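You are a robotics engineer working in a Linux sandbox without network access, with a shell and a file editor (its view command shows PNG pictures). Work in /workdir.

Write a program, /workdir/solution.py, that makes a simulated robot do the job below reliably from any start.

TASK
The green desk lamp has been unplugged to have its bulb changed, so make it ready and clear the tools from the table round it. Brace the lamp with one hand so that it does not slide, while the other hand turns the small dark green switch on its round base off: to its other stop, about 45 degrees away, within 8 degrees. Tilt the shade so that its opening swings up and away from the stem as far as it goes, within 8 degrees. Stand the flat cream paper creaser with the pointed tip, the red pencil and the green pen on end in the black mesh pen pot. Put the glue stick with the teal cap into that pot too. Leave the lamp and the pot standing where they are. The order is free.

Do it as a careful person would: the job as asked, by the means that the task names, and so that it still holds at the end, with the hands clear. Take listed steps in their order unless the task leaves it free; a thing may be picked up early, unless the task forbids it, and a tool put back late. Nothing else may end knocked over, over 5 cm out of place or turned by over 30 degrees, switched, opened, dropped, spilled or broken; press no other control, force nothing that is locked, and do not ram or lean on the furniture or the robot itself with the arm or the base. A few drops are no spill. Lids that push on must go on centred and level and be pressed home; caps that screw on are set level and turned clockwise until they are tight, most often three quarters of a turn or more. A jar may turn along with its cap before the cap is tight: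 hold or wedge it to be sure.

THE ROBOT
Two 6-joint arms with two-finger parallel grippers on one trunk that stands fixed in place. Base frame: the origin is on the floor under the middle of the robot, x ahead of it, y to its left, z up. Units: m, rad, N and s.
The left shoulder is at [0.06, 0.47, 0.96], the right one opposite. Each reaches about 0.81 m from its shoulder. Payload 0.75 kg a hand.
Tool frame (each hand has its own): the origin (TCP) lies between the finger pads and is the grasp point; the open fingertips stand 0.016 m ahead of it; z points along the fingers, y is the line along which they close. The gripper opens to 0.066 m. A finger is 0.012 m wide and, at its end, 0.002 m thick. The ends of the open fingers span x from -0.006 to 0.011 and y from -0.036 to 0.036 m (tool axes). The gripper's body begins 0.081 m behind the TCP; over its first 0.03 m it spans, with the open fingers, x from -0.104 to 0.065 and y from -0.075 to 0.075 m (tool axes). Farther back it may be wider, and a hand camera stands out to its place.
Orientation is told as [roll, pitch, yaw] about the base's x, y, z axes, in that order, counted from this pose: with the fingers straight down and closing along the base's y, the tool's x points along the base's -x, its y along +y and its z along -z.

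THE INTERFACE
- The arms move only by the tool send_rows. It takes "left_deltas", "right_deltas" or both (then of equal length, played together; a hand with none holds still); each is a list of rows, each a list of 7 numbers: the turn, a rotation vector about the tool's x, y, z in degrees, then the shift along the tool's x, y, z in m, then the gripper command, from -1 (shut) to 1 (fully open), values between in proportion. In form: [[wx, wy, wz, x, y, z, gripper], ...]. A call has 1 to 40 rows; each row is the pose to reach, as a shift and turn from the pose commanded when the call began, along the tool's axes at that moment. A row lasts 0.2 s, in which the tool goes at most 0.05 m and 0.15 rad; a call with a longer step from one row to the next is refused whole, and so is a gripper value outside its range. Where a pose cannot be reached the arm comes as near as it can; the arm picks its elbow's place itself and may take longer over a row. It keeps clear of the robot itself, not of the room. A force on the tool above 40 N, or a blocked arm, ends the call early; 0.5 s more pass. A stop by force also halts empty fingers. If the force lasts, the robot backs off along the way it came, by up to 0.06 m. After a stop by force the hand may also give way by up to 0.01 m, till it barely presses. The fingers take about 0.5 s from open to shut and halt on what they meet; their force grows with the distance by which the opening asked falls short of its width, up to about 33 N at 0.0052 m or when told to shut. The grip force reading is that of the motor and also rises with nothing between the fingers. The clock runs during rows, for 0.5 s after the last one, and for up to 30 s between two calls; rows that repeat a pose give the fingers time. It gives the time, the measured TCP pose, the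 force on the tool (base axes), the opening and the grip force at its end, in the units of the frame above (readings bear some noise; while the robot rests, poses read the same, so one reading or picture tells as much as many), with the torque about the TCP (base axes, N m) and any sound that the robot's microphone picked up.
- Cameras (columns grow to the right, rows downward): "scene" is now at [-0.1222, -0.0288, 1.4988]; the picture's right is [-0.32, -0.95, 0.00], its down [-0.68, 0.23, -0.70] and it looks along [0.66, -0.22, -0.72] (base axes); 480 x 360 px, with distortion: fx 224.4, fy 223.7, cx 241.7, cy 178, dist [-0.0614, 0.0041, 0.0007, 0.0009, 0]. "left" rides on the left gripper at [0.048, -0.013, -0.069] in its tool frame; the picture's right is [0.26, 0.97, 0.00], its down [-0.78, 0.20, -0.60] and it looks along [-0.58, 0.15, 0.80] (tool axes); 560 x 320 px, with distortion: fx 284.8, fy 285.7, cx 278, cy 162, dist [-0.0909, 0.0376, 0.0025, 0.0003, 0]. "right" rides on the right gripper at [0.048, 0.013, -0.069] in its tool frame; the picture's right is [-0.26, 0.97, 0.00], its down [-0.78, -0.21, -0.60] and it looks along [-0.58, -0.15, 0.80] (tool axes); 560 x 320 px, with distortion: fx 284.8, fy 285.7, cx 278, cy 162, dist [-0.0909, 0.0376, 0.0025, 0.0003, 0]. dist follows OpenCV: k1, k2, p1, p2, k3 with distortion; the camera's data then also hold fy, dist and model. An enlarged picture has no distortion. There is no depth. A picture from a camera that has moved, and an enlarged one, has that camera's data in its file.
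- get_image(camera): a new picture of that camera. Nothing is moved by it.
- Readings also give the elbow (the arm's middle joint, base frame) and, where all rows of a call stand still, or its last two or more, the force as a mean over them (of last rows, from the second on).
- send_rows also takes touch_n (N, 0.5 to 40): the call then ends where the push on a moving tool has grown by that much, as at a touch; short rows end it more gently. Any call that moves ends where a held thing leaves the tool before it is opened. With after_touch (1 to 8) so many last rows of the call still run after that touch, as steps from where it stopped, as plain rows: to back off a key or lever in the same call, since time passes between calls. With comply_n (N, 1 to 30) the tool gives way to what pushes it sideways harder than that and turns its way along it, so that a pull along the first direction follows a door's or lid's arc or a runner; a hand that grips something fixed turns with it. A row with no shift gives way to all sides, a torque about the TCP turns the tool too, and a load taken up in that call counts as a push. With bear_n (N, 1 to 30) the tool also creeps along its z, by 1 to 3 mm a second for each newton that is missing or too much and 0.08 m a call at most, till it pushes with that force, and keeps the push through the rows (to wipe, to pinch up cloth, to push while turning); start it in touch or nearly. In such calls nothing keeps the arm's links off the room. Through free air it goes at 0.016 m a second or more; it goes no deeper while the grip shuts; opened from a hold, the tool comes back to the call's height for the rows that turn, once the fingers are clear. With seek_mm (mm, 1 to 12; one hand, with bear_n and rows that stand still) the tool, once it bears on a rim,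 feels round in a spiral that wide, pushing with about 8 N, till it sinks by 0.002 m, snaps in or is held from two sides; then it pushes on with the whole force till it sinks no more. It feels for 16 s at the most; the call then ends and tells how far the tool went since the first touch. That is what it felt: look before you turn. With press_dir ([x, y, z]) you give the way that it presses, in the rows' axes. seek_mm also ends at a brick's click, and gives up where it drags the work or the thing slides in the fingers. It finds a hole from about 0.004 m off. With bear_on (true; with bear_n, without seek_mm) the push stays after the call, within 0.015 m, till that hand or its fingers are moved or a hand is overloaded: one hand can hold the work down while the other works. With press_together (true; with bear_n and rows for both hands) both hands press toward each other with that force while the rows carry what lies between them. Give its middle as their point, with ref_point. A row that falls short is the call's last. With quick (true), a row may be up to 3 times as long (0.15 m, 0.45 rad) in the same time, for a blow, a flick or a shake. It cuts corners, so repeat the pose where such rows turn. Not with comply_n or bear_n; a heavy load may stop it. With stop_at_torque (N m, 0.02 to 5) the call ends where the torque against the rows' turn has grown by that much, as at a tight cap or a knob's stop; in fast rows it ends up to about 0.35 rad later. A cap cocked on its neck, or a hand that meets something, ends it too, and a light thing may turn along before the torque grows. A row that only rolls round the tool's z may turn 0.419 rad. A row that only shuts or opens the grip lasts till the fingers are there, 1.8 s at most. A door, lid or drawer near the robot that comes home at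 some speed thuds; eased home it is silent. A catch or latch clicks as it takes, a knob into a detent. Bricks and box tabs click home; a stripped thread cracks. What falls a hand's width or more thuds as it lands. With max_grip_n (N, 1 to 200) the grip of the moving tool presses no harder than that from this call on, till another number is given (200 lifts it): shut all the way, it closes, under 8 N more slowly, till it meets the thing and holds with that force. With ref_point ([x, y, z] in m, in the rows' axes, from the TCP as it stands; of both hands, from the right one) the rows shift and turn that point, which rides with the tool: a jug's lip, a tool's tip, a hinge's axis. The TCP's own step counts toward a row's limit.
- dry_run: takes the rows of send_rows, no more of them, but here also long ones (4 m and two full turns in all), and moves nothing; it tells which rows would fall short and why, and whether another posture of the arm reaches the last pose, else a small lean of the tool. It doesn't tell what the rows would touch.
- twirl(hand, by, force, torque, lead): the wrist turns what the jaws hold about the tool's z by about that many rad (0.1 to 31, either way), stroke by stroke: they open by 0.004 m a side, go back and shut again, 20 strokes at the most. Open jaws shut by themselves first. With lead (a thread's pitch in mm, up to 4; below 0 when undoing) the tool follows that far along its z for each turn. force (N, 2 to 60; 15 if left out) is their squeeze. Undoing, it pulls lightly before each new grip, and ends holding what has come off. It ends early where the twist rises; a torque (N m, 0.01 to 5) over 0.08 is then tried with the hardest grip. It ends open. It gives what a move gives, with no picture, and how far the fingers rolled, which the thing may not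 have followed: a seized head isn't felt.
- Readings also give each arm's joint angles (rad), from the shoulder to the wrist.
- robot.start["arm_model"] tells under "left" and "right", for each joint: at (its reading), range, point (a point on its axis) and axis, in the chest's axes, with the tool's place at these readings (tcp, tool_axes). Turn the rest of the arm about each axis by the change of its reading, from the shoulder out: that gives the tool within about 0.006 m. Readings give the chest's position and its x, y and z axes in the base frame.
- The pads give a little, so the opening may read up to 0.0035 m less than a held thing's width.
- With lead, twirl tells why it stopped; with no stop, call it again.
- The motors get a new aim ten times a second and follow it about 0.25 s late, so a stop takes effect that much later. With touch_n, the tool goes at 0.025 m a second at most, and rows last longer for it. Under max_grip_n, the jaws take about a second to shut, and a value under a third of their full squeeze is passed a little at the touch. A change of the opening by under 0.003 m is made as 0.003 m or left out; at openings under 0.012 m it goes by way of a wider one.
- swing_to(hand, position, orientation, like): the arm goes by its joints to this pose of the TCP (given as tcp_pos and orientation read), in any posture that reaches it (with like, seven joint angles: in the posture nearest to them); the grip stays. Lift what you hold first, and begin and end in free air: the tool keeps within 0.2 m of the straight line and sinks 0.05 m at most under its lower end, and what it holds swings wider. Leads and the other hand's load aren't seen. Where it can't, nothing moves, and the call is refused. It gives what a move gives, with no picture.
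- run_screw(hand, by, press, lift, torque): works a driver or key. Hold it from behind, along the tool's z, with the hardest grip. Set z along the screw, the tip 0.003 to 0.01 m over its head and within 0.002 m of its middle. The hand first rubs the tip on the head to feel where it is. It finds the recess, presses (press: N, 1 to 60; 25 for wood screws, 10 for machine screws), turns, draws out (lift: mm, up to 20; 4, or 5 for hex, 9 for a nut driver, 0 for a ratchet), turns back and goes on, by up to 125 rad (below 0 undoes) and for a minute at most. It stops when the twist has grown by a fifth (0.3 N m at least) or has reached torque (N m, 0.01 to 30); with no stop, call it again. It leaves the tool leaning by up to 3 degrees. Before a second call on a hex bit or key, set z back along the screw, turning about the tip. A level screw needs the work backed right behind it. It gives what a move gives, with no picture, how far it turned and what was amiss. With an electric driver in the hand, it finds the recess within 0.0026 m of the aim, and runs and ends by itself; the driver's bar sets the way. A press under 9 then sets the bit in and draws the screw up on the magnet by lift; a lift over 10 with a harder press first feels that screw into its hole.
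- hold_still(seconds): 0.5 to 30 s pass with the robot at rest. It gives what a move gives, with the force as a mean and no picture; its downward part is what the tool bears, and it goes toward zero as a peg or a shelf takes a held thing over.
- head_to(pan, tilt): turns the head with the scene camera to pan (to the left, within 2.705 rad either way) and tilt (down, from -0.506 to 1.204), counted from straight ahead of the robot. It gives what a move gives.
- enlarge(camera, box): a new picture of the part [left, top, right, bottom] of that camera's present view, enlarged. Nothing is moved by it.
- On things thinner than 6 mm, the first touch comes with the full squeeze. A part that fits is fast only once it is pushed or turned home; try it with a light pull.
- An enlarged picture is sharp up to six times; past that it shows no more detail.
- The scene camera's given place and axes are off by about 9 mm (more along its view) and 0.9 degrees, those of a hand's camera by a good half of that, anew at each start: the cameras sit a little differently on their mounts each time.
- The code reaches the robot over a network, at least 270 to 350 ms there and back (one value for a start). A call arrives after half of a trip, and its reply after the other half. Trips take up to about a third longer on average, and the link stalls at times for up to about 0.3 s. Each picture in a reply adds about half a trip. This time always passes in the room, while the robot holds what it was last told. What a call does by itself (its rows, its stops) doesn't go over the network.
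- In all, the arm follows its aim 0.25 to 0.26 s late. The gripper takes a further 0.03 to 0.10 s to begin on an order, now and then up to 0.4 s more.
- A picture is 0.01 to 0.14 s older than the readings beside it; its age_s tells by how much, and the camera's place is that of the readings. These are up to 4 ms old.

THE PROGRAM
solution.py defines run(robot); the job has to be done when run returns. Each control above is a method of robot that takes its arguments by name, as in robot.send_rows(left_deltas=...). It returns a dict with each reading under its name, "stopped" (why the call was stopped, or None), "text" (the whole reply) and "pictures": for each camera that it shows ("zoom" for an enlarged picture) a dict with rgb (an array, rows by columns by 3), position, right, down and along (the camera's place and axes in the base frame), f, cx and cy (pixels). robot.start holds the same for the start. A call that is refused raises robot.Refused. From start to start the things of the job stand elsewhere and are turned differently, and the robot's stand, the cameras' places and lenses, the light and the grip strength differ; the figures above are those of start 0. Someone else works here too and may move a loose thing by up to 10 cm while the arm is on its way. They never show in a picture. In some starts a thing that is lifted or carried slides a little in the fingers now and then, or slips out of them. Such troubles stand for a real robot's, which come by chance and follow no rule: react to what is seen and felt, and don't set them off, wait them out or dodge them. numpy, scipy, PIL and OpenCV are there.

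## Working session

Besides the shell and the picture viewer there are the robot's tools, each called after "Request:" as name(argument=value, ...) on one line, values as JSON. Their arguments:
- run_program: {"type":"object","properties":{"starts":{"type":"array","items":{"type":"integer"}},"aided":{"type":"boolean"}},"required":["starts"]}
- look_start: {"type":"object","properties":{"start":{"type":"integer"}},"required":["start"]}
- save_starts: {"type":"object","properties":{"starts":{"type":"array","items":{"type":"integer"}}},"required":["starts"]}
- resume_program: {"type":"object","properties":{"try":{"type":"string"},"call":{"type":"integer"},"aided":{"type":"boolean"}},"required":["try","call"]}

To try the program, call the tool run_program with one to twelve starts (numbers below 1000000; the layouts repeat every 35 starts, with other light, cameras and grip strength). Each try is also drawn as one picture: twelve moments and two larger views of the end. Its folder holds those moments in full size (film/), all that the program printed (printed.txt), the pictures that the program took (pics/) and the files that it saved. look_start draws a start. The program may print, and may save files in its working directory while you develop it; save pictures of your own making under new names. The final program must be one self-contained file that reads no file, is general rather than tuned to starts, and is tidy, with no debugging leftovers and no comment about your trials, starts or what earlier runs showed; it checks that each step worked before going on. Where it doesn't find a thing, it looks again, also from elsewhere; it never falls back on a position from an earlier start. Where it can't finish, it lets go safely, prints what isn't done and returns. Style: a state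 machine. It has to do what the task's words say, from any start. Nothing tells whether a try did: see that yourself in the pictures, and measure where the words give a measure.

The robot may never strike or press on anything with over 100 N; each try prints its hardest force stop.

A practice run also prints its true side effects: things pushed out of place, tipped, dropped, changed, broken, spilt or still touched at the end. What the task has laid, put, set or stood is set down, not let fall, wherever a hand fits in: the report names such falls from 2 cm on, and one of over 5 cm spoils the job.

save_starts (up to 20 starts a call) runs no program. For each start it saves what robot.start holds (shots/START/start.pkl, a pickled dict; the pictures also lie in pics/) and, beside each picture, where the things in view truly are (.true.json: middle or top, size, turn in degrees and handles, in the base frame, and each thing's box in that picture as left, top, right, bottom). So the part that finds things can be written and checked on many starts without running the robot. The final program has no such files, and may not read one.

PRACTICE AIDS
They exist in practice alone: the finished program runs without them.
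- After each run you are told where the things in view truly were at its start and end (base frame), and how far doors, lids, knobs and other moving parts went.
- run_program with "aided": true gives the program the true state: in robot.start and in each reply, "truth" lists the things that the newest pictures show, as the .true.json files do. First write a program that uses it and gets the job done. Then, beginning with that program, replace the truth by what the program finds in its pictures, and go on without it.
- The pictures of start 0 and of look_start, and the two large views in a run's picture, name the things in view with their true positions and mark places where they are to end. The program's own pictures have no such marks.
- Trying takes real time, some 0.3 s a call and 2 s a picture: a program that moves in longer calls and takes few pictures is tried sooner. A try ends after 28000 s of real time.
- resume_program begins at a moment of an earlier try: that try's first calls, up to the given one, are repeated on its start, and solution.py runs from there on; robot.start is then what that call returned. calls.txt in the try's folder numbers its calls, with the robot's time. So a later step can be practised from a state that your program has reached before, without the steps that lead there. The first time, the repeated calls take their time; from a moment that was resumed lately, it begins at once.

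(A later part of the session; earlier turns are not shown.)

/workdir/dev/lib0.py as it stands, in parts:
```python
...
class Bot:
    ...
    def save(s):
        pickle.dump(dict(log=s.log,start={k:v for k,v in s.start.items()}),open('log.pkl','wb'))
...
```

```bash
cd /workdir && ls runs/027_start241/pics | head -90 | tr '\n' ' '; echo; sed -n 45,125p runs/027_start241/calls.txt | tr '\n' ';'; echo; cat dev/n.sh; ls dev
```

```text
000_left.json 000_left.png 000_right.json 000_right.png 000_scene.json 000_scene.png 007_scene.json 007_scene.png 008_zoom.json 008_zoom.png 009_zoom.json 009_zoom.png 010_zoom.json 010_zoom.png 011_zoom.json 011_zoom.png 012_zoom.json 012_zoom.png 013_zoom.json 013_zoom.png 014_zoom.json 014_zoom.png 015_zoom.json 015_zoom.png 016_zoom.json 016_zoom.png 017_zoom.json 017_zoom.png 020_left.json 020_left.png 021_left.json 021_left.png 025_right.json 025_right.png 026_right.json 026_right.png 030_zoom.json 030_zoom.png 031_zoom.json 031_zoom.png 032_zoom.json 032_zoom.png 035_left.json 035_left.png 040_left.json 040_left.png 046_right.json 046_right.png 050_right.json 050_right.png 054_zoom.json 054_zoom.png 055_zoom.json 055_zoom.png 056_zoom.json 056_zoom.png 057_zoom.json 057_zoom.png 062_right.json 062_right.png 063_zoom.json 063_zoom.png 068_zoom.json 068_zoom.png 069_zoom.json 069_zoom.png 070_zoom.json 070_zoom.png 074_right.json 074_right.png 075_zoom.json 075_zoom.png 079_zoom.json 079_zoom.png 080_zoom.json 080_zoom.png 081_zoom.json 081_zoom.png 085_right.json 085_right.png 086_zoom.json 086_zoom.png 090_zoom.json 090_zoom.png 091_zoom.json 091_zoom.png 092_zoom.json 092_zoom.png 097_left.json 097_left.png 
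45 144.1 s enlarge;46 163.8 s send_rows;47 172.1 s send_rows;48 172.3 s get_image;49 173.3 s enlarge;50 175.6 s hold_still;51 183.8 s send_rows;52 184.1 s enlarge;53 184.5 s enlarge;54 185.2 s enlarge;55 199.5 s send_rows;56 207.8 s send_rows;57 208.1 s get_image;58 209.0 s enlarge;59 211.4 s hold_still;60 219.6 s send_rows;61 219.9 s enlarge;62 220.3 s enlarge;63 221.0 s enlarge;64 238.9 s send_rows;65 247.2 s send_rows;66 247.5 s get_image;67 248.6 s enlarge;68 250.8 s hold_still;69 259.1 s send_rows;70 259.4 s enlarge;71 259.8 s enlarge;72 260.5 s enlarge;73 267.6 s send_rows;74 276.8 s send_rows;75 282.6 s send_rows;76 282.9 s get_image;77 283.5 s enlarge;78 288.8 s send_rows;79 290.6 s send_rows;80 292.4 s send_rows;81 294.2 s send_rows;82 296.0 s send_rows;83 297.8 s send_rows;84 304.2 s send_rows;85 304.5 s get_image;86 305.7 s enlarge;87 310.9 s send_rows;88 312.8 s send_rows;89 317.0 s send_rows;90 320.2 s send_rows;91 323.2 s send_rows;92 325.8 s send_rows;93 327.6 s send_rows;94 329.8 s send_rows;95 333.9 s send_rows;96 334.1 s get_image;97 341.7 s send_rows;98 342.0 s enlarge;99 343.9 s send_rows;100 347.7 s send_rows;101 356.9 s send_rows;102 357.2 s enlarge;103 357.6 s enlarge;104 358.3 s enlarge;105 368.7 s send_rows;106 378.6 s send_rows;107 378.8 s get_image;108 379.9 s enlarge;109 385.3 s send_rows;110 387.1 s send_rows;111 388.7 s send_rows;112 397.5 s send_rows;113 399.9 s send_rows;114 400.2 s get_image;115 400.9 s enlarge;116 405.6 s send_rows;117 407.4 s send_rows;118 409.2 s send_rows;119 413.9 s send_rows;120 417.3 s send_rows;121 420.7 s send_rows;122 424.0 s send_rows;123 425.8 s send_rows;124 428.2 s send_rows;125 432.0 s send_rows;
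#!/bin/bash
# notes of run $1 between calls $2 and $3
awk -v a=$2 -v b=$3 '{n=substr($1,2)+0; if(n>=a&&n<=b)print}' /workdir/runs/$1/notes.txt | grep -v -e ' lamp True' -e 'measure shade' ${4:+-e "$4"} | sed 's/  */ /g' | cut -c1-150
ba.py
c1.py
c2.py
c3.py
c4.pkl
c4.py
c5.py
c6.pkl
c6.py
c7.py
c8.pkl
c8.py
c9.py
common.py
d1.py
d2.py
e1.py
e2.py
e3.py
e4.py
e5.py
e6.py
e7.py
ed.py
ed1.py
f1.py
fake.py
final_023.py
final_026.py
g.py
g1.pkl
g1.py
g2.py
g3.py
i1.pkl
i1.py
i2.py
i2_0.pkl
i2_1.pkl
i3.pkl
i3.py
i4.py
i5.py
j1.py
j2.py
j3.py
j4.py
j5.py
l1.py
l2.py
lampmoves.py
lampviews.pkl
lay.py
lib0.py
m1.py
n.sh
o0.txt
o1.txt
off.py
p1.py
p2.py
p3.py
p4.py
p5.py
pot1.pkl
pot1.py
pot2.py
pot3.pkl
pot3.py
pot4.pkl
pot4.py
pot5.py
pot6.py
q1.py
q2.py
q3.py
rec.py
recal.pkl
reg.py
reg2.py
rp.py
s1.py
s2.py
s3.py
s4.py
sab.py
snap.py
sub.py
t1.py
t10.py
t11.py
t12.py
t2.py
t3.py
t4.py
t5.py
t6.py
t7.py
t8.py
t9.py
tr.py
wrap.py
```

```bash
cd /workdir && cat src/30_things.py
```

```text
# ---------------------------------------------------------------- outlines

def outline_rows(points, colour, depth, tangent=0.0, outward=0.0, radius=0.0):
    """Places where a colour should end: beside a tangent by a radius, or in an outward direction.

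    Sizes are given in mm; depth is how far the colour reaches inward from there.
    """
    rows = np.zeros((len(points), 12))
    rows[:, :3], rows[:, 3:6], rows[:, 6:9] = np.array(points) / 1000, tangent, outward
    rows[:, 9], rows[:, 10], rows[:, 11] = np.divide(radius, 1000), np.divide(depth, 1000), colour
    return rows


def flanks(start, end, radii, colour, count):
    """Both sides of a cone."""
    share = (np.arange(count) + 0.5) / count
    points = start + share[:, None] * np.subtract(end, start)
    radius = np.interp(share, [0, 1], np.broadcast_to(radii, 2))
    return np.concatenate([outline_rows(points, colour, radius, way * np.subtract(end, start), radius=radius)
                           for way in (1, -1)])


def circle(height, radius, colour, depth, count, way=1):
    """A circle round the z axis with the colour inside it (way 1) or outside it (way -1)."""
    spokes = ring(0, 1, count)
    return outline_rows(radius * spokes + height * UP, colour, depth, outward=way * spokes)


def band(start, end, radius, colour, count):
    """A coloured stretch of a rod that lies along x."""
    ends = outline_rows([(start, 0, 0), (end, 0, 0)], colour, 8, outward=[(-1, 0, 0), (1, 0, 0)])
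    return np.r_[flanks((start, 0, 0), (end, 0, 0), radius, colour, count), ends]


def contrast(view, outline, origins, axes, reach):
    """For each pose and each row of the outline, how much the colour drops there; NaN if unseen."""
    points, tangent, outward = (outline[:, k:k + 3] @ np.swapaxes(axes, -1, -2) for k in (0, 3, 6))
    points = points + origins[:, None]
    rays = unit(points - view.position)
    across = unit(np.cross(tangent, rays) + outward - rays * (outward * rays).sum(-1, keepdims=True) + 1e-9)
    radius, depth, colour = outline[:, 9:10], outline[:, 10:11], outline[:, 11]
    return (view.colour_at(points + across * (radius - np.minimum(reach, depth)), colour)
            - view.colour_at(points + across * (radius + reach), colour))


def likeness(views, outline, origins, axes, reach):
    """How well an outline at each of these poses fits the pictures, summed over them."""
    axes = np.broadcast_to(axes, (len(origins), 3, 3))
    batches = [(origins[k:k + 2000], axes[k:k + 2000]) for k in range(0, len(origins), 2000)]
    return sum(np.concatenate([np.nansum(contrast(view, outline, *batch, reach), 1) for batch in batches])
               for view in views) / len(outline)


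def evidence(views, outline, origin, axes, reach=0.0025):
    """The mean contrast over what is seen of an outline, and how many whole outlines that amounts to."""
    drops = np.array([contrast(view, outline, origin[None], axes[None], reach) for view in views])
    seen = np.isfinite(drops).sum()
    return np.nansum(drops) / max(seen, 1), seen / len(outline)


def climb(score, guess, spread, reaches=(0.004, 0.003, 0.002, 0.002, 0.0015, 0.0015, 0.0012, 0.0012)):
    """The parameters near a guess at which score(parameters, reach) is highest."""
    rng = np.random.default_rng(0)
    guess, shape = np.array(guess, float), np.diag(np.square(spread))
    for reach in reaches:
        trials = rng.multivariate_normal(guess, shape, 60 * len(guess))
        trials[0] = guess
        best = trials[np.argsort(-score(trials, reach))[:6 * len(guess)]]
        step = best.mean(0) - guess
        guess, shape = guess + step, 0.1 * shape + np.atleast_2d(np.cov(best.T)) + 0.5 * np.outer(step, step)
    return guess


def best_apart(trials, scores, spacing, count):
    """The best few trials that differ from each other by more than the spacing."""
    trials, chosen = trials[np.argsort(-scores)[:500]], []
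    while len(trials) and len(chosen) < count:
        chosen.append(trials[0])
        trials = trials[np.any(np.abs(trials - trials[0]) > spacing, 1)]
    return chosen


def search(score, trials, spread, count=4):
    """The best parameters: the most promising trials are each refined."""
    starts = best_apart(trials, score(trials, 0.004), 3 * np.array(spread), count)
    peaks = np.array([climb(score, start, spread) for start in starts])
    return peaks[score(peaks, 0.002).argmax()]


def sight(views, outline, poses, trials, spread, cost=lambda trials: 0, count=4):
    """The pose of a family that fits the pictures best, with the evidence for it."""
    def score(values, reach):
        return likeness(views, outline, *poses(values), reach) - cost(values)

    if len(trials) > 3000:
        trials = trials[np.argsort(cost(trials) - likeness(views, outline[::3], *poses(trials), 0.004))[:3000]]
    return sighting(views, outline, poses, search(score, trials, spread, count))


def sighting(views, outline, poses, values):
    centre, axes = (part[0] for part in poses(values[None]))
    clarity, seen = evidence(views, outline, centre, axes)
    return SimpleNamespace(values=values, centre=centre, axes=axes, clarity=clarity, seen=seen)


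def scatter(spreads, count):
    """Trials strewn round zero, with zero itself first."""
    return np.random.default_rng(0).normal(size=(count, len(spreads))) * spreads * (np.arange(count) > 0)[:, None]


def spots(view, colour, z, step=4):
    """Where the patches of a colour in a picture would be, if they were at this height."""
    rows, columns = np.nonzero(blur(np.nan_to_num(view.colours[colour]), 1.5)[::step, ::step] > 0.35)
    return view.on_level(step * np.c_[columns, rows], z) if len(rows) else np.zeros((0, 3))


def on_table(xy, height=0.0):
    return np.c_[xy[:, :2], np.full(len(xy), TABLE + height)]


# ---------------------------------------------------------------- the things

class Lamp:
    """The desk lamp. Its own x points the way the shade swings; angles count from the stops to reach."""

    STEM = np.array([(0, 0, 55), (-3.5, 0.3, 133), (-13.4, 1.7, 203), (-22.9, 5, 263), (-25.1, 4.2, 303),
                     (-17.1, 2.7, 348)])
    SHADE = np.array([(0, 19.8), (40.2, 23.8), (58.5, 40.8), (72.2, 44), (113.2, 53.9)])
    LEVER = np.array([(0, 2.8), (39, 3.7)])
    # For each moving part: its pivot, its axis, and its own axes (z along the part) when at the stop.
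    HINGES = {"shade": (np.array([0, 0, 0.375]), np.array([0, 1.0, 0]),
                        about_y(-0.611) @ about_z(0.497) @ about_y(np.pi - 0.602)),
              "switch": (np.array([0.013, -0.0663, 0.024]), heading(-2.182), about_z(-0.611) @ about_y(1.083))}
    BASE = np.r_[circle(1, 85.5, LAMP_GREEN, 20, 40), circle(13.5, 85.5, LAMP_GREEN, 20, 40)]
    STALK = np.concatenate([flanks(a, b, 6, LAMP_GREEN, 4) for a, b in zip(STEM, STEM[1:])])
    OUTLINES = {"shade": np.concatenate([circle(t, r, LAMP_GREEN, 15, n) for (t, r), n in zip(SHADE[::2], (12, 24, 48))]
                                        + [flanks(t * UP, u * UP, (r, s), LAMP_GREEN, 6)
                                           for (t, r), (u, s) in (SHADE[:2], SHADE[3:])]),
                "switch": np.r_[flanks(2 * UP, 36 * UP, (2.6, 3.5), DARK_GREEN, 10),
                                outline_rows([39 * UP], DARK_GREEN, 6, outward=UP)]}

    def __init__(self):
        self.place, self.found = np.zeros(5), False
        self.angles = {"shade": np.radians(36), "switch": np.radians(45)}

    def frame(self, place=None):
        """A place holds x, y, yaw and a tilt about x and y: the stiff cord may prop up one side of the base."""
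        place = self.place if place is None else place
        tilt = place[..., 3:5] @ np.eye(3)[:2]
        origin = place[..., :3] * [1, 1, 0] + np.multiply.outer(TABLE + 0.0855 * length(tilt), UP)
        return origin, turn(tilt) @ about_z(place[..., 2])

    def part_frame(self, part, angle=None, place=None):
        origin, axes = self.frame(place)
        pivot, axis, at_stop = self.HINGES[part]
        angle = self.angles[part] if angle is None else angle
        return origin + axes @ pivot, axes @ turn(np.multiply.outer(angle, axis)) @ at_stop

    def hinge(self, part):
        return self.frame()[1] @ self.HINGES[part][1]

    def part_cones(self, part, angle=None):
        origin, axes = self.part_frame(part, angle)
        profile = (self.SHADE if part == "shade" else self.LEVER) / 1000
        return [(origin + t * axes[:, 2], origin + u * axes[:, 2], r, s)
                for (t, r), (u, s) in zip(profile, profile[1:])]

    def base_cones(self):
        origin, axes = self.frame()
        layers = (0, 0.0135, 0.0855, 0.0855), (0.0135, 0.025, 0.0855, 0.062), (0.025, 0.058, 0.027, 0.012)
        return [(origin + low * axes[:, 2], origin + high * axes[:, 2], r, s) for low, high, r, s in layers]

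    def stem_cones(self):
        origin, axes = self.frame()
        points = origin + self.STEM @ axes.T / 1000
        return [(a, b, 0.006, 0.006) for a, b in zip(points, points[1:])]

    def cones(self):
        return self.base_cones() + self.stem_cones() + self.part_cones("shade") + self.part_cones("switch")

    def score(self, views, trials, reach):
        """Trials hold a place and the angle of the shade."""
        place = trials[:, :5]
        return (likeness(views, self.BASE, *self.frame(place), reach)
                + likeness(views, self.STALK, *self.frame(place), reach)
                + likeness(views, self.OUTLINES["shade"], *self.part_frame("shade", trials[:, 5], place), 1.5 * reach)
                + likeness(views, self.OUTLINES["switch"], *self.part_frame("switch", None, place), reach)
                - 2 * length(place[:, 3:]))

    def find(self, views):
        """Look for its base wherever the first view shows its colour. Tells whether it was found."""
        centres = spots(views[0], LAMP_GREEN, TABLE + 0.02, 6)
        if len(centres) == 0:
            return False
        centre = search(lambda xy, reach: likeness(views[:1], self.BASE, on_table(xy), np.eye(3), 2 * reach),
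                        centres[:, :2], [0.004] * 2, 1)
        if evidence(views[:1], self.BASE, at_height(centre, TABLE), np.eye(3), 0.008)[0] < 0.4:
            return False
        tilts = np.r_[np.zeros((1, 2)), ring(0, 0.022, 6)[:, :2], ring(0, 0.05, 12)[:, :2]]
        angles = np.radians([0, 12, 24, 36]) if self.found else [self.angles["shade"]]
        yaw, tilt, angle = combinations(np.arange(-np.pi, np.pi, 0.05), np.arange(len(tilts)), angles)
        trials = np.c_[np.tile(centre, (len(yaw), 1)), yaw, tilts[tilt], angle]
        best = search(partial(self.score, views), trials, [0.003, 0.003, 0.07, 0.015, 0.015, 0.04], 6)
        self.place, self.found = best[:5], True
        return True

    def track(self, views):
        """Refine where the lamp stands. Tells whether the first view shows it still about there."""
        start, spread = np.r_[self.place, self.angles["shade"]], np.array([0.003, 0.003, 0.03, 0.005, 0.005, 0.05])

        def score(trials, reach):
            return self.score(views, trials, reach) - 0.01 * length((trials - start) / spread) ** 2

        self.place = climb(score, start, spread)[:5]
        clarity, seen = evidence(views[:1], self.BASE, *self.frame())
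        return clarity > 0.3 or seen < 0.2

    def offset(self, view, spread):
        """By how much the lamp seems shifted to a hand's camera."""
        parts = [(np.r_[self.BASE, self.STALK], *self.frame())]
        parts += [(self.OUTLINES[part], *self.part_frame(part)) for part in self.angles]

        def score(shifts, reach):
            return (sum(likeness([view], outline, origin + shifts, axes, reach * spread / 0.003)
                        for outline, origin, axes in parts)
                    - 0.003 * (length(shifts) / spread) ** 2)

        return climb(score, np.zeros(3), [spread] * 3)

    def measure(self, part, views):
        """Measure a part's angle, allowing for a small error in its pivot. Tells whether the pictures show it."""
        spread = {"shade": 0.005, "switch": 0.0025}[part]

        def poses(trials):
            pivot, axes = self.part_frame(part, trials[:, 0])
            return pivot + trials[:, 1:], axes

        trials = np.array(combinations(np.radians(np.arange(-9.0, 60, 3)), *[np.array([-spread, 0, spread])] * 3)).T
        best = sight(views, self.OUTLINES[part], poses, trials, [0.04] + [spread / 2] * 3,
                     lambda trials: 0.005 * (length(trials[:, 1:]) / spread) ** 2 + ramp(trials[:, 0], -0.14, -0.7))
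        if best.clarity * best.seen < 0.3 or best.values[0] < -0.13:
            return False
        self.angles[part] = best.values[0]
        return True


class Pot:
    RADIUS, MOUTH, HEIGHT, FLOOR = 0.04, 0.0365, 0.098, 0.004
    OUTLINE = np.r_[circle(2, 39, GREY, 8, 36), circle(96, 40, GREY, 1.5, 24), circle(96, 36.5, GREY, 1.5, 24, -1),
                    flanks(0 * UP, 96 * UP, 39, GREY, 8)]

    def __init__(self):
        self.centre, self.found, self.lost = np.zeros(3), False, False

    def cones(self):
        return [(self.centre, self.centre + self.HEIGHT * UP, self.RADIUS, self.RADIUS)]

    def hidden(self, view):
        return evidence([view], self.OUTLINE, self.centre, np.eye(3))[1] < 0.6

    def wall_distance(self, points):
        offset = points - self.centre
        return np.hypot(length(offset[..., :2]) - self.RADIUS + 0.002,
                        np.maximum(offset[..., 2] - self.HEIGHT + 0.002, 0)) - 0.002

    @staticmethod
    def roundness(views, xy):
        """How well edges follow the foot and the rim of a pot at each of these places."""
        batches = [on_table(xy[k:k + 2000])[:, None] for k in range(0, len(xy), 2000)]
        loops = [ring(z * UP, 0.0385, 36) for z in (0.002, 0.096)]
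        return sum(np.concatenate([np.nansum(view.edges_along(centres + loop), 1) for centres in batches])
                   for view in views for loop in loops) / 72

    def find(self, views, anywhere=False):
        """Look for the pot near where it was, or else all over the table. Tells whether it was found."""
        nearby = self.found and not anywhere
        around, extent = (self.centre[:2], [0.13, 0.13]) if nearby else (np.array([0.48, 0.0]), [0.3, 0.5])
        trials = around + np.array(combinations(*[np.arange(-half, half, 0.004) for half in extent])).T
        best = sight(views, self.OUTLINE, lambda xy: (on_table(xy), about_z(0 * xy[:, 0])), trials, [0.002] * 2,
                     lambda xy: 0.15 * nearby * ramp(length(xy - around), 0.005, 0.03) - self.roundness(views, xy))
        stayed = nearby and length(best.centre - self.centre) < 0.02
        needed = 0.45 if stayed else 0.62
        if best.seen < 0.5 or best.clarity + self.roundness(views, best.values[None])[0] / best.seen < needed:
            return False
        if best.seen > 0.7 or not stayed:
            self.centre = best.centre
        self.found = True
        return True


class Tool:
    """A thing for the pot: a rod along its own x, with its width along y.

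    Its place is "table", "hand", "pot", or None while that is not known.
    """

    def __init__(self, name, size, holds, colour, colour_at, outline, stands=False):
        """Sizes in mm. It can be gripped at the holds along it; its main colour is centred on colour_at."""
        self.name, self.outline, self.stands = name, outline, stands
        self.colour, self.colour_at = colour, colour_at / 1000
        (self.length, self.width, self.thickness), self.holds = np.array(size) / 1000, np.array(holds) / 1000
        self.place, self.centre, self.axes = None, np.zeros(3), np.eye(3)
        # A view of the table in which the tool's own place is hidden, so that all its likenesses are other things.
        self.background = None

    def put(self, place, centre, axes):
        self.place, self.centre, self.axes = place, centre, axes

    def ends(self):
        return self.centre + np.outer([-0.5, 0.5], self.length * self.axes[:, 0])

    def end(self, way):
        """Its upper end (way 1) or its lower one (way -1)."""
        return max(self.ends(), key=lambda end: way * end[2])

    def upright(self):
        return self.axes[2, 0] > 0.7

    def cones(self):
        return [(*self.ends(), self.width / 2, self.width / 2)]

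    def balls(self, centre, axes):
        radius = max(self.thickness / 2, 0.0035)
        reaches = np.array([self.length, self.width]) / 2 - radius
        rows = [np.linspace(-reach, reach, int(1.8 + 2 * reach / (0.008 + radius))) for reach in reaches]
        places = np.array(combinations(*rows)).T
        return np.c_[centre + places @ axes[:, :2].T, np.full(len(places), radius)]

    def resting(self, trials, upright):
        """Poses on the table for rows of x, y and yaw."""
        if upright:
            return on_table(trials, self.length / 2), about_z(trials[:, 2]) @ about_y(-np.pi / 2)
        return on_table(trials, self.thickness / 2), about_z(trials[:, 2])

    def sight_on_table(self, views):
        """The likeliest pose on the table, wherever the views show its colour and the background doesn't."""
        found, background = [SimpleNamespace(clarity=0, seen=0)], self.background
        for upright in (False, True)[:1 + self.stands]:
            height = self.length / 2 + self.colour_at if upright else self.thickness / 2
            marks = np.concatenate([spots(view, self.colour, TABLE + height) for view in views])
            marks = marks[np.all((marks[:, :2] > TableMap.LOW) & (marks[:, :2] < TableMap.HIGH), 1)]
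            if background and len(marks):
                marks = marks[~(background.colour_at(marks[:, None], self.colour)[:, 0] > 0.25)]
            if len(marks):
                yaws = [0.0] if upright else np.arange(0, 2 * np.pi, 0.09)
                index, yaw = combinations(np.arange(0, len(marks), 1 + len(marks) // 1500), yaws)
                trials = np.c_[(marks[index] - (not upright) * self.colour_at * heading(yaw))[:, :2], yaw]
                best = sight(views, self.outline, partial(self.resting, upright=upright), trials,
                             [0.003, 0.003, 0.04], count=6)
                if background:
                    best.clarity -= max(0, np.prod(evidence([background], self.outline, best.centre, best.axes)))
                best.clarity *= 1.15 if upright else 1
                found.append(best)
        return max(found, key=lambda one: one.clarity * one.seen)

    def sight_nearby(self, views):
        """The likeliest pose on the table close to the present one."""
        upright, spreads = self.upright(), np.array([0.006, 0.006, 0.05])
        start = np.r_[self.centre[:2], bearing(self.axes[:, 1]) - np.pi / 2]
        return sight(views, self.outline, lambda steps: self.resting(start + steps * [1, 1, not upright], upright),
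                     scatter(spreads, 1500), spreads / 3, lambda steps: 0.005 * length(steps / spreads) ** 2)

    def sight_in_grip(self, scene, hand, tcp, axes, grip):
        """The likeliest pose in the fingers, where it may have slid or swivelled from its last pose in the grip.

        A pose scores by the length of edge that it explains. Trials hold three shifts and two turns
        in the grip, and by how much the whole hand seems shifted to the scene camera.
        """
        spreads = np.array([0.01, 0.002, 0.004, 0.2, 0.02, 0.003, 0.003, 0.003])
        frame = np.array([grip[1][:, 0], [0, 1, 0], np.cross(grip[1][:, 0], [0, 1, 0])])
        lengthwise = np.abs(self.outline[:, 6]) < 0.5

        def poses(steps):
            swivel = turn(steps[:, 3:5] @ frame[1:])
            centres = PADS + np.einsum("nij,nj->ni", swivel, grip[0] - PADS + steps[:, :3] @ frame)
            return tcp + centres @ axes.T, axes @ swivel @ grip[1]

        def explained(view, centres, tool_axes, reach, usual_distance, least):
            rays = centres[:, None] + self.outline[:, :3] @ np.swapaxes(tool_axes, 1, 2) - view.position
            slant = np.where(lengthwise, length(np.cross(unit(rays), tool_axes[:, None, :, 0])), 1)
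            weight = slant * usual_distance / np.maximum(length(rays), 0.05)
            drops = contrast(view, self.outline, centres, tool_axes, reach)
            return np.nansum((drops - least) * weight, 1) / len(self.outline)

        def score(steps, reach):
            centres, tool_axes = poses(steps)
            cost = np.log1p((steps[:, :4] / spreads[:4] * [3, 1, 1, 3]) ** 2).sum(1)
            cost += length(steps[:, 4:] / spreads[4:]) ** 2 / 2
            return (explained(scene, centres + steps[:, 5:], tool_axes, reach, length(tcp - scene.position), 0.05)
                    + explained(hand, centres, tool_axes, 0.6 * reach, 0.07, 0.3) - 0.015 * cost)

        trials = np.r_[scatter(spreads / 3, 1000), scatter(spreads * [1.5, 0.5, 1, 1.5, 0.5, 0.5, 0.5, 0.5], 5000)]
        fine = np.array([0.002, 0.001, 0.0015, 0.03, 0.01, 0.002, 0.002, 0.002])
        still, moved = climb(score, 0 * fine, fine / [2, 1, 1, 3, 1, 1, 1, 1]), search(score, trials, fine)
        gain = np.diff(score(np.array([still, moved]), 0.002))[0]
        return sighting([scene, hand], self.outline, poses, moved if gain > (0.07 if self.stands else 0.045) else still)

    def sight_in_pot(self, views, pot):
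        """The likeliest pose in the pot, either end up: by where its foot is and where it passes the rim's level."""
        room, rng = Pot.RADIUS - 0.002 - self.thickness / 2, np.random.default_rng(0)

        def poses(trials, way):
            along = unit(np.c_[trials[:, 2:4] - trials[:, :2], np.full(len(trials), Pot.HEIGHT - Pot.FLOOR)])
            across = unit(np.cross(along, heading(trials[:, 4])))
            foot = pot.centre + np.c_[trials[:, :2], np.full(len(trials), Pot.FLOOR)]
            return foot + along * self.length / 2, np.stack([way * along, across, way * np.cross(along, across)], -1)

        def cost(trials):
            return 20 * np.maximum(length(trials[:, :4].reshape(-1, 2, 2)) - room, 0).sum(1)

        places = room * rng.uniform(size=(6000, 2, 1)) ** 0.3 * heading(rng.uniform(0, 2 * np.pi, (6000, 2)))[..., :2]
        trials = np.c_[places.reshape(-1, 4), rng.uniform(0, np.pi, len(places))]
        found = [sight(views, self.outline, partial(poses, way=way), trials, [0.004, 0.004, 0.002, 0.002, 0.4], cost, 3)
                 for way in (1, -1)]
        return max(found, key=lambda one: one.clarity * one.seen)


def the_tools():
    """The four things for the pot, with their outlines."""
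    cap_spokes = ring(0, 1, 12)[:, [2, 0, 1]]
    glue = np.r_[flanks((-46, 0, 0), (6, 0, 0), 12, WHITE, 6), flanks((10, 0, 0), (46, 0, 0), 12.3, TEAL, 7),
                 outline_rows(12 * cap_spokes + (45, 0, 0), TEAL, 10, outward=cap_spokes)]
    pen = np.r_[band(-62, 20, 5, PEN_GREEN, 10), band(20, 55, 4.8, BLACK, 4)]
    blade = np.array([(x, y * np.interp(x, [52, 85], [11, 1]), 0) for x in np.arange(-80, 81, 10) for y in (-1, 1)])
    creaser = np.r_[outline_rows(blade, WHITE, np.abs(blade[:, 1]), outward=np.sign(blade) * [0, 1, 0]),
                    outline_rows([(-85, y, 0) for y in (-6, -2, 2, 6)], WHITE, 10, outward=(-1, 0, 0))]
    pencil = np.r_[band(-63, 71, 3.7, RED, 14), band(-76, -64, 3.7, WHITE, 1)]
    return [Tool("glue stick", (97, 25, 25), (-41, -35, 35, 41), TEAL, 29, glue, stands=True),
            Tool("pen", (142, 10.4, 10), (-48, -38, 36, 46), PEN_GREEN, -21, pen),
            Tool("paper creaser", (170, 22, 5), (-60, -45, 42), WHITE, -15, creaser),
            Tool("pencil", (172, 7.6, 7.4), (-56, -42, 42, 58), RED, 4, pencil)]


def grown(cones, margin):
    return [(a - margin * unit(b - a), b + margin * unit(b - a), r + margin, s + margin) for a, b, r, s in cones]


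def cone_corners(start, end, start_radius, end_radius):
    """Points whose hull is a cone."""
    along = unit(end - start)
    across = unit(np.cross(along, [0.3, 0.9, 0.01]))
    spokes = turn(np.outer(np.linspace(0, 2 * np.pi, 16, endpoint=False), along)) @ across
    return np.r_[start + start_radius * spokes, end + end_radius * spokes]


class Clutter:
    """The room taken by the pale things on the table (cord, plug, bottles), carved out of several pictures."""

    CELL, HEIGHT, LOOP_HEIGHT, LOOP_REACH, SPECK = 0.005, 0.17, 0.11, 0.21, 15

    def __init__(self, views, known_cones, lamp):
        self.low = np.r_[TableMap.LOW, TABLE + self.CELL]
        axes = [np.arange(low, high, self.CELL)
                for low, high in zip(self.low, np.r_[TableMap.HIGH, TABLE + self.HEIGHT])]
        points = np.stack(np.meshgrid(*axes, indexing="ij"), -1)
        votes = np.array([self.vote(view, points.reshape(len(points), -1, 3), known_cones, 0.08 if k else 0.3)
                          for k, view in enumerate(views)])
        votes = votes.reshape(-1, *points.shape[:-1])
        possible, count = (votes >= 0).all(0), votes.sum(0)
        standing = np.logical_and.accumulate(possible & (count >= 2), 2)
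        loop = (length((points - lamp)[..., :2]) < self.LOOP_REACH) & (points[..., 2] < TABLE + self.LOOP_HEIGHT)
        taken = standing | binary_propagation(standing & loop, np.ones((3, 3, 3)),
                                              possible & loop & (count + votes[0] >= 3))
        pieces = label(taken, np.ones((3, 3, 3)))[0]
        self.taken = taken & (np.bincount(pieces.ravel()) > self.SPECK)[pieces]
        self.distances = distance_transform_edt(~self.taken) * self.CELL

    @staticmethod
    def vote(view, points, known_cones, least):
        """1 where a picture shows something pale, -1 where it shows something else, 0 where it can't tell."""
        bare = View(view.picture, view.position, view.axes, view.clear.copy())
        bare.hide([cone_corners(*cone) for cone in grown(known_cones, 0.002)])
        pale = (np.nan_to_num(np.maximum(view.colours[WHITE], view.colours[TEAL])) > least).astype(np.uint8)
        pale = cv2.morphologyEx(pale, cv2.MORPH_OPEN, np.ones((3, 3), np.uint8))
        unsure = cv2.dilate(pale | (1 - bare.clear), np.ones((7, 7), np.uint8))
        marks = cv2.dilate(pale, np.ones((3, 3), np.uint8)) + unsure
        marks, seen = bare.resample(points, marks)
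        return (marks.astype(np.int8) - 1) * (seen & ((points - view.position) @ view.axes[:, 2] > 0.05))

    def distance(self, points):
        index = (points - self.low) / self.CELL
        inside = np.clip(np.round(index), 0, np.array(self.distances.shape) - 1).astype(int)
        return np.hypot(self.distances[inside[..., 0], inside[..., 1], inside[..., 2]],
                        length(index - inside) * self.CELL)
```

```bash
cd /workdir && python3 - <<'E'
from PIL import Image
d='runs/027_start241/pics/'
names=['062_right.png','063_zoom.png','074_right.png','075_zoom.png','085_right.png','086_zoom.png']
ims=[Image.open(d+n).convert('RGB') for n in names]
W=Image.new('RGB',(1400,1260))
for k,im in enumerate(ims):
    s=420/im.height
    im=im.resize((int(im.width*s),420))
    W.paste(im,((k%2)*760,(k//2)*420))
W.save('/tmp/m241.png')
E
cat dev/rp.py | head -80; sed -n 1,60p dev/rec.py
```

```text
from snap import *
def desk_at(r,call,state=None):
    D,cal=load(r); s=[s for s in D['desk'] if s['call']==call and (state is None or s['state']==state)][-1]
    rig=Rig(SimpleNamespace(start=D['start'])); cal.state,cal.play=D['log'][call-1]['cal']; rig.calibration=cal; rig.state=D['log'][call-1]['state']; rig.overview=D['overview']
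    d=Desk(rig); d.lamp.place=np.r_[s['lamp'][0],0,0][:5]; d.lamp.angles=s['lamp'][1]; d.pot.centre=s['pot']; d.footholds=s['footholds']
    for t,v in zip(d.tools,s['tools']): t.put(*v)
    rig.table=d.table=TableMap([cal.scene_view(D['overview'])]); d.table.wood=cv2.imdecode(s['table'][1],0)>0
    C=Clutter.__new__(Clutter); C.low=np.r_[TableMap.LOW,TABLE+.005]; C.taken=np.zeros((140,230,34),bool); C.taken[tuple(D['clutter'].T)]=True; C.distances=distance_transform_edt(~C.taken)*.005; d.clutter=C
    return D,d,s


# ---- development recorder
import pickle, time, resource
LOG, TRUTH, NOTES, SNAP, DESK = [], {}, [], [], []
def note(*a):
    s = ' '.join(np.array2string(x, precision=3, suppress_small=True) if isinstance(x, np.ndarray) else (f'{x:.2f}' if isinstance(x, float) else str(x)) for x in a)
    NOTES.append('#%d ' % len(LOG) + s)
def mm(v): return str(np.round(np.array(v) * 1000).astype(int).tolist()).replace(' ', '')
def tru(name):
    t = TRUTH.get(name.replace('paper creaser', 'bone folder').replace('switch', 'lamp switch').replace('shade', 'lamp shade'), {})
    return t['now'] if 'now' in t else f"T{mm(t['centre'])} y{t['yaw']:.0f} t{t['tilt']}" if t else ''
def wrapm(cls, name, after):
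    f = getattr(cls, name)
    def g(self, *a, **k):
        r = f(self, *a, **k); after(self, r, *a, **k); return r
    g.__name__ = name; setattr(cls, name, g)
_call = Rig.call
def _logged(self, control, **kw):
    r = _call(self, control, **kw)
    for t in r.get('truth', []): TRUTH[t['name']] = t
    keep = dict(r)
    if 'pictures' in keep: keep['pictures'] = {c: dict(p, rgb=cv2.imencode('.png', p['rgb'])[1]) for c, p in keep['pictures'].items()}
    LOG.append(dict(control=control, kw=kw, reply=keep, state={k: v for k, v in self.state.items() if k not in ('pictures', 'text', 'truth')},
                    cal=(self.calibration.state.copy(), {k: v.copy() for k, v in self.calibration.play.items()})))
    for p in r.get('pictures', {}).values(): p['call'] = len(LOG)
    if r.get('stopped'): note('STOPPED', r['stopped'])
    return r
Rig.call = _logged
_reg = Calibration.register
def _register(self, side, q, *a):
    b = forward(side, q + self.joint_errors(side, q))[0]; ok = _reg(self, side, q, *a)
    note('  look', side, ok, mm(forward(side, q + self.joint_errors(side, q))[0] - b)); return ok
Calibration.register = _register
wrapm(Arm, 'follow', lambda s, r, w, *a, **k: note('   ', s.name[0], mm(s.pose()[0]), 'miss', mm(s.pose()[0] - forward(s.side, np.array(w)[-1])[0]), 'F%.0f' % length(s.rig.state[s.name + '_ft_force']), 'n%d' % len(w)))
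wrapm(Arm, 'set_opening', lambda s, r, o: note('   ', s.name[0], 'open', round(o, 3), s.opening()))
def vs(views): return [(v.picture.get('call'), v.position, v.axes, cv2.imencode('.png', v.clear)[1], None if 'call' in v.picture else dict(v.picture, rgb=cv2.imencode('.jpg', v.rgb)[1])) for v in views]
def seen(kind):
    def f(s, r, views, *a):
        if kind == 'grip': views, a = [views, a[0]], a[1:]
        if hasattr(r, 'centre'):
            note(' ', kind, s.name, 'c%.2f s%.2f' % (r.clarity, r.seen), mm(r.centre), r.axes[:, 0].round(2), mm(r.values * [1, 1, 1, .0573, .0573, 1, 1, 1]) if kind == 'grip' else mm(r.values * [1, 1, .0573]) if kind == 'near' else '', tru(s.name))
            SNAP.append(dict(call=len(LOG), kind=kind, name=s.name, views=vs(views), found=vars(r), args=[getattr(x, 'centre', x) for x in a]))
    return f
for n, k in (('sight_on_table', 'table'), ('sight_nearby', 'near'), ('sight_in_grip', 'grip'), ('sight_in_pot', 'inpot')): wrapm(Tool, n, seen(k))
def _pot(s, r, views, *a):
    note('  pot', r, mm(s.centre), np.array(evidence(views, s.OUTLINE, s.centre, np.eye(3))), tru('pen pot'))
    SNAP.append(dict(call=len(LOG), kind='pot', name='pot', views=vs(views), found=dict(centre=s.centre, axes=np.eye(3))))
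wrapm(Pot, 'find', _pot)
def _meas(s, r, part, views):
    note('  measure', part, r, float(np.degrees(s.angles[part])), tru(part))
    SNAP.append(dict(call=len(LOG), kind='part', name=part, views=vs(views), found=dict(zip(('centre', 'axes'), s.part_frame(part))), place=s.place))
wrapm(Lamp, 'measure', _meas)
wrapm(Lamp, 'track', lambda s, r, v: note('  lamp', r, mm(s.place[:2]), float(np.degrees(s.place[2]) + 90), np.degrees(s.place[3:]).round(1), tru('green desk lamp')))
wrapm(Lamp, 'offset', lambda s, r, *a: note('  offset', mm(r)))
def att(a, q):
    z = forward(a.side, q)[1][:, 2]; return f"{a.name[0]} az{np.degrees(bearing(z)):.0f} t{np.degrees(np.arccos(np.clip(-z[2], -1, 1))):.0f}"
wrapm(Desk, 'plan_grasp', lambda s, r, t: note('  grasp', att(r.arm, r.q[2]), r.merit, 'relay' * bool(r.takers), mm(r.grip[0])))
wrapm(Desk, 'plan_lift', lambda s, r, *a: note('  lift', mm(r[0])))
wrapm(Desk, 'plan_braced_push', lambda s, r, p: note('  push', att(r.push.arm, r.push.q[2]), r.push.merit, r.push.offsets, 'brace', att(r.brace.arm, r.brace.q[2]), r.brace.merit, mm(r.brace.tcps[-1])))
```

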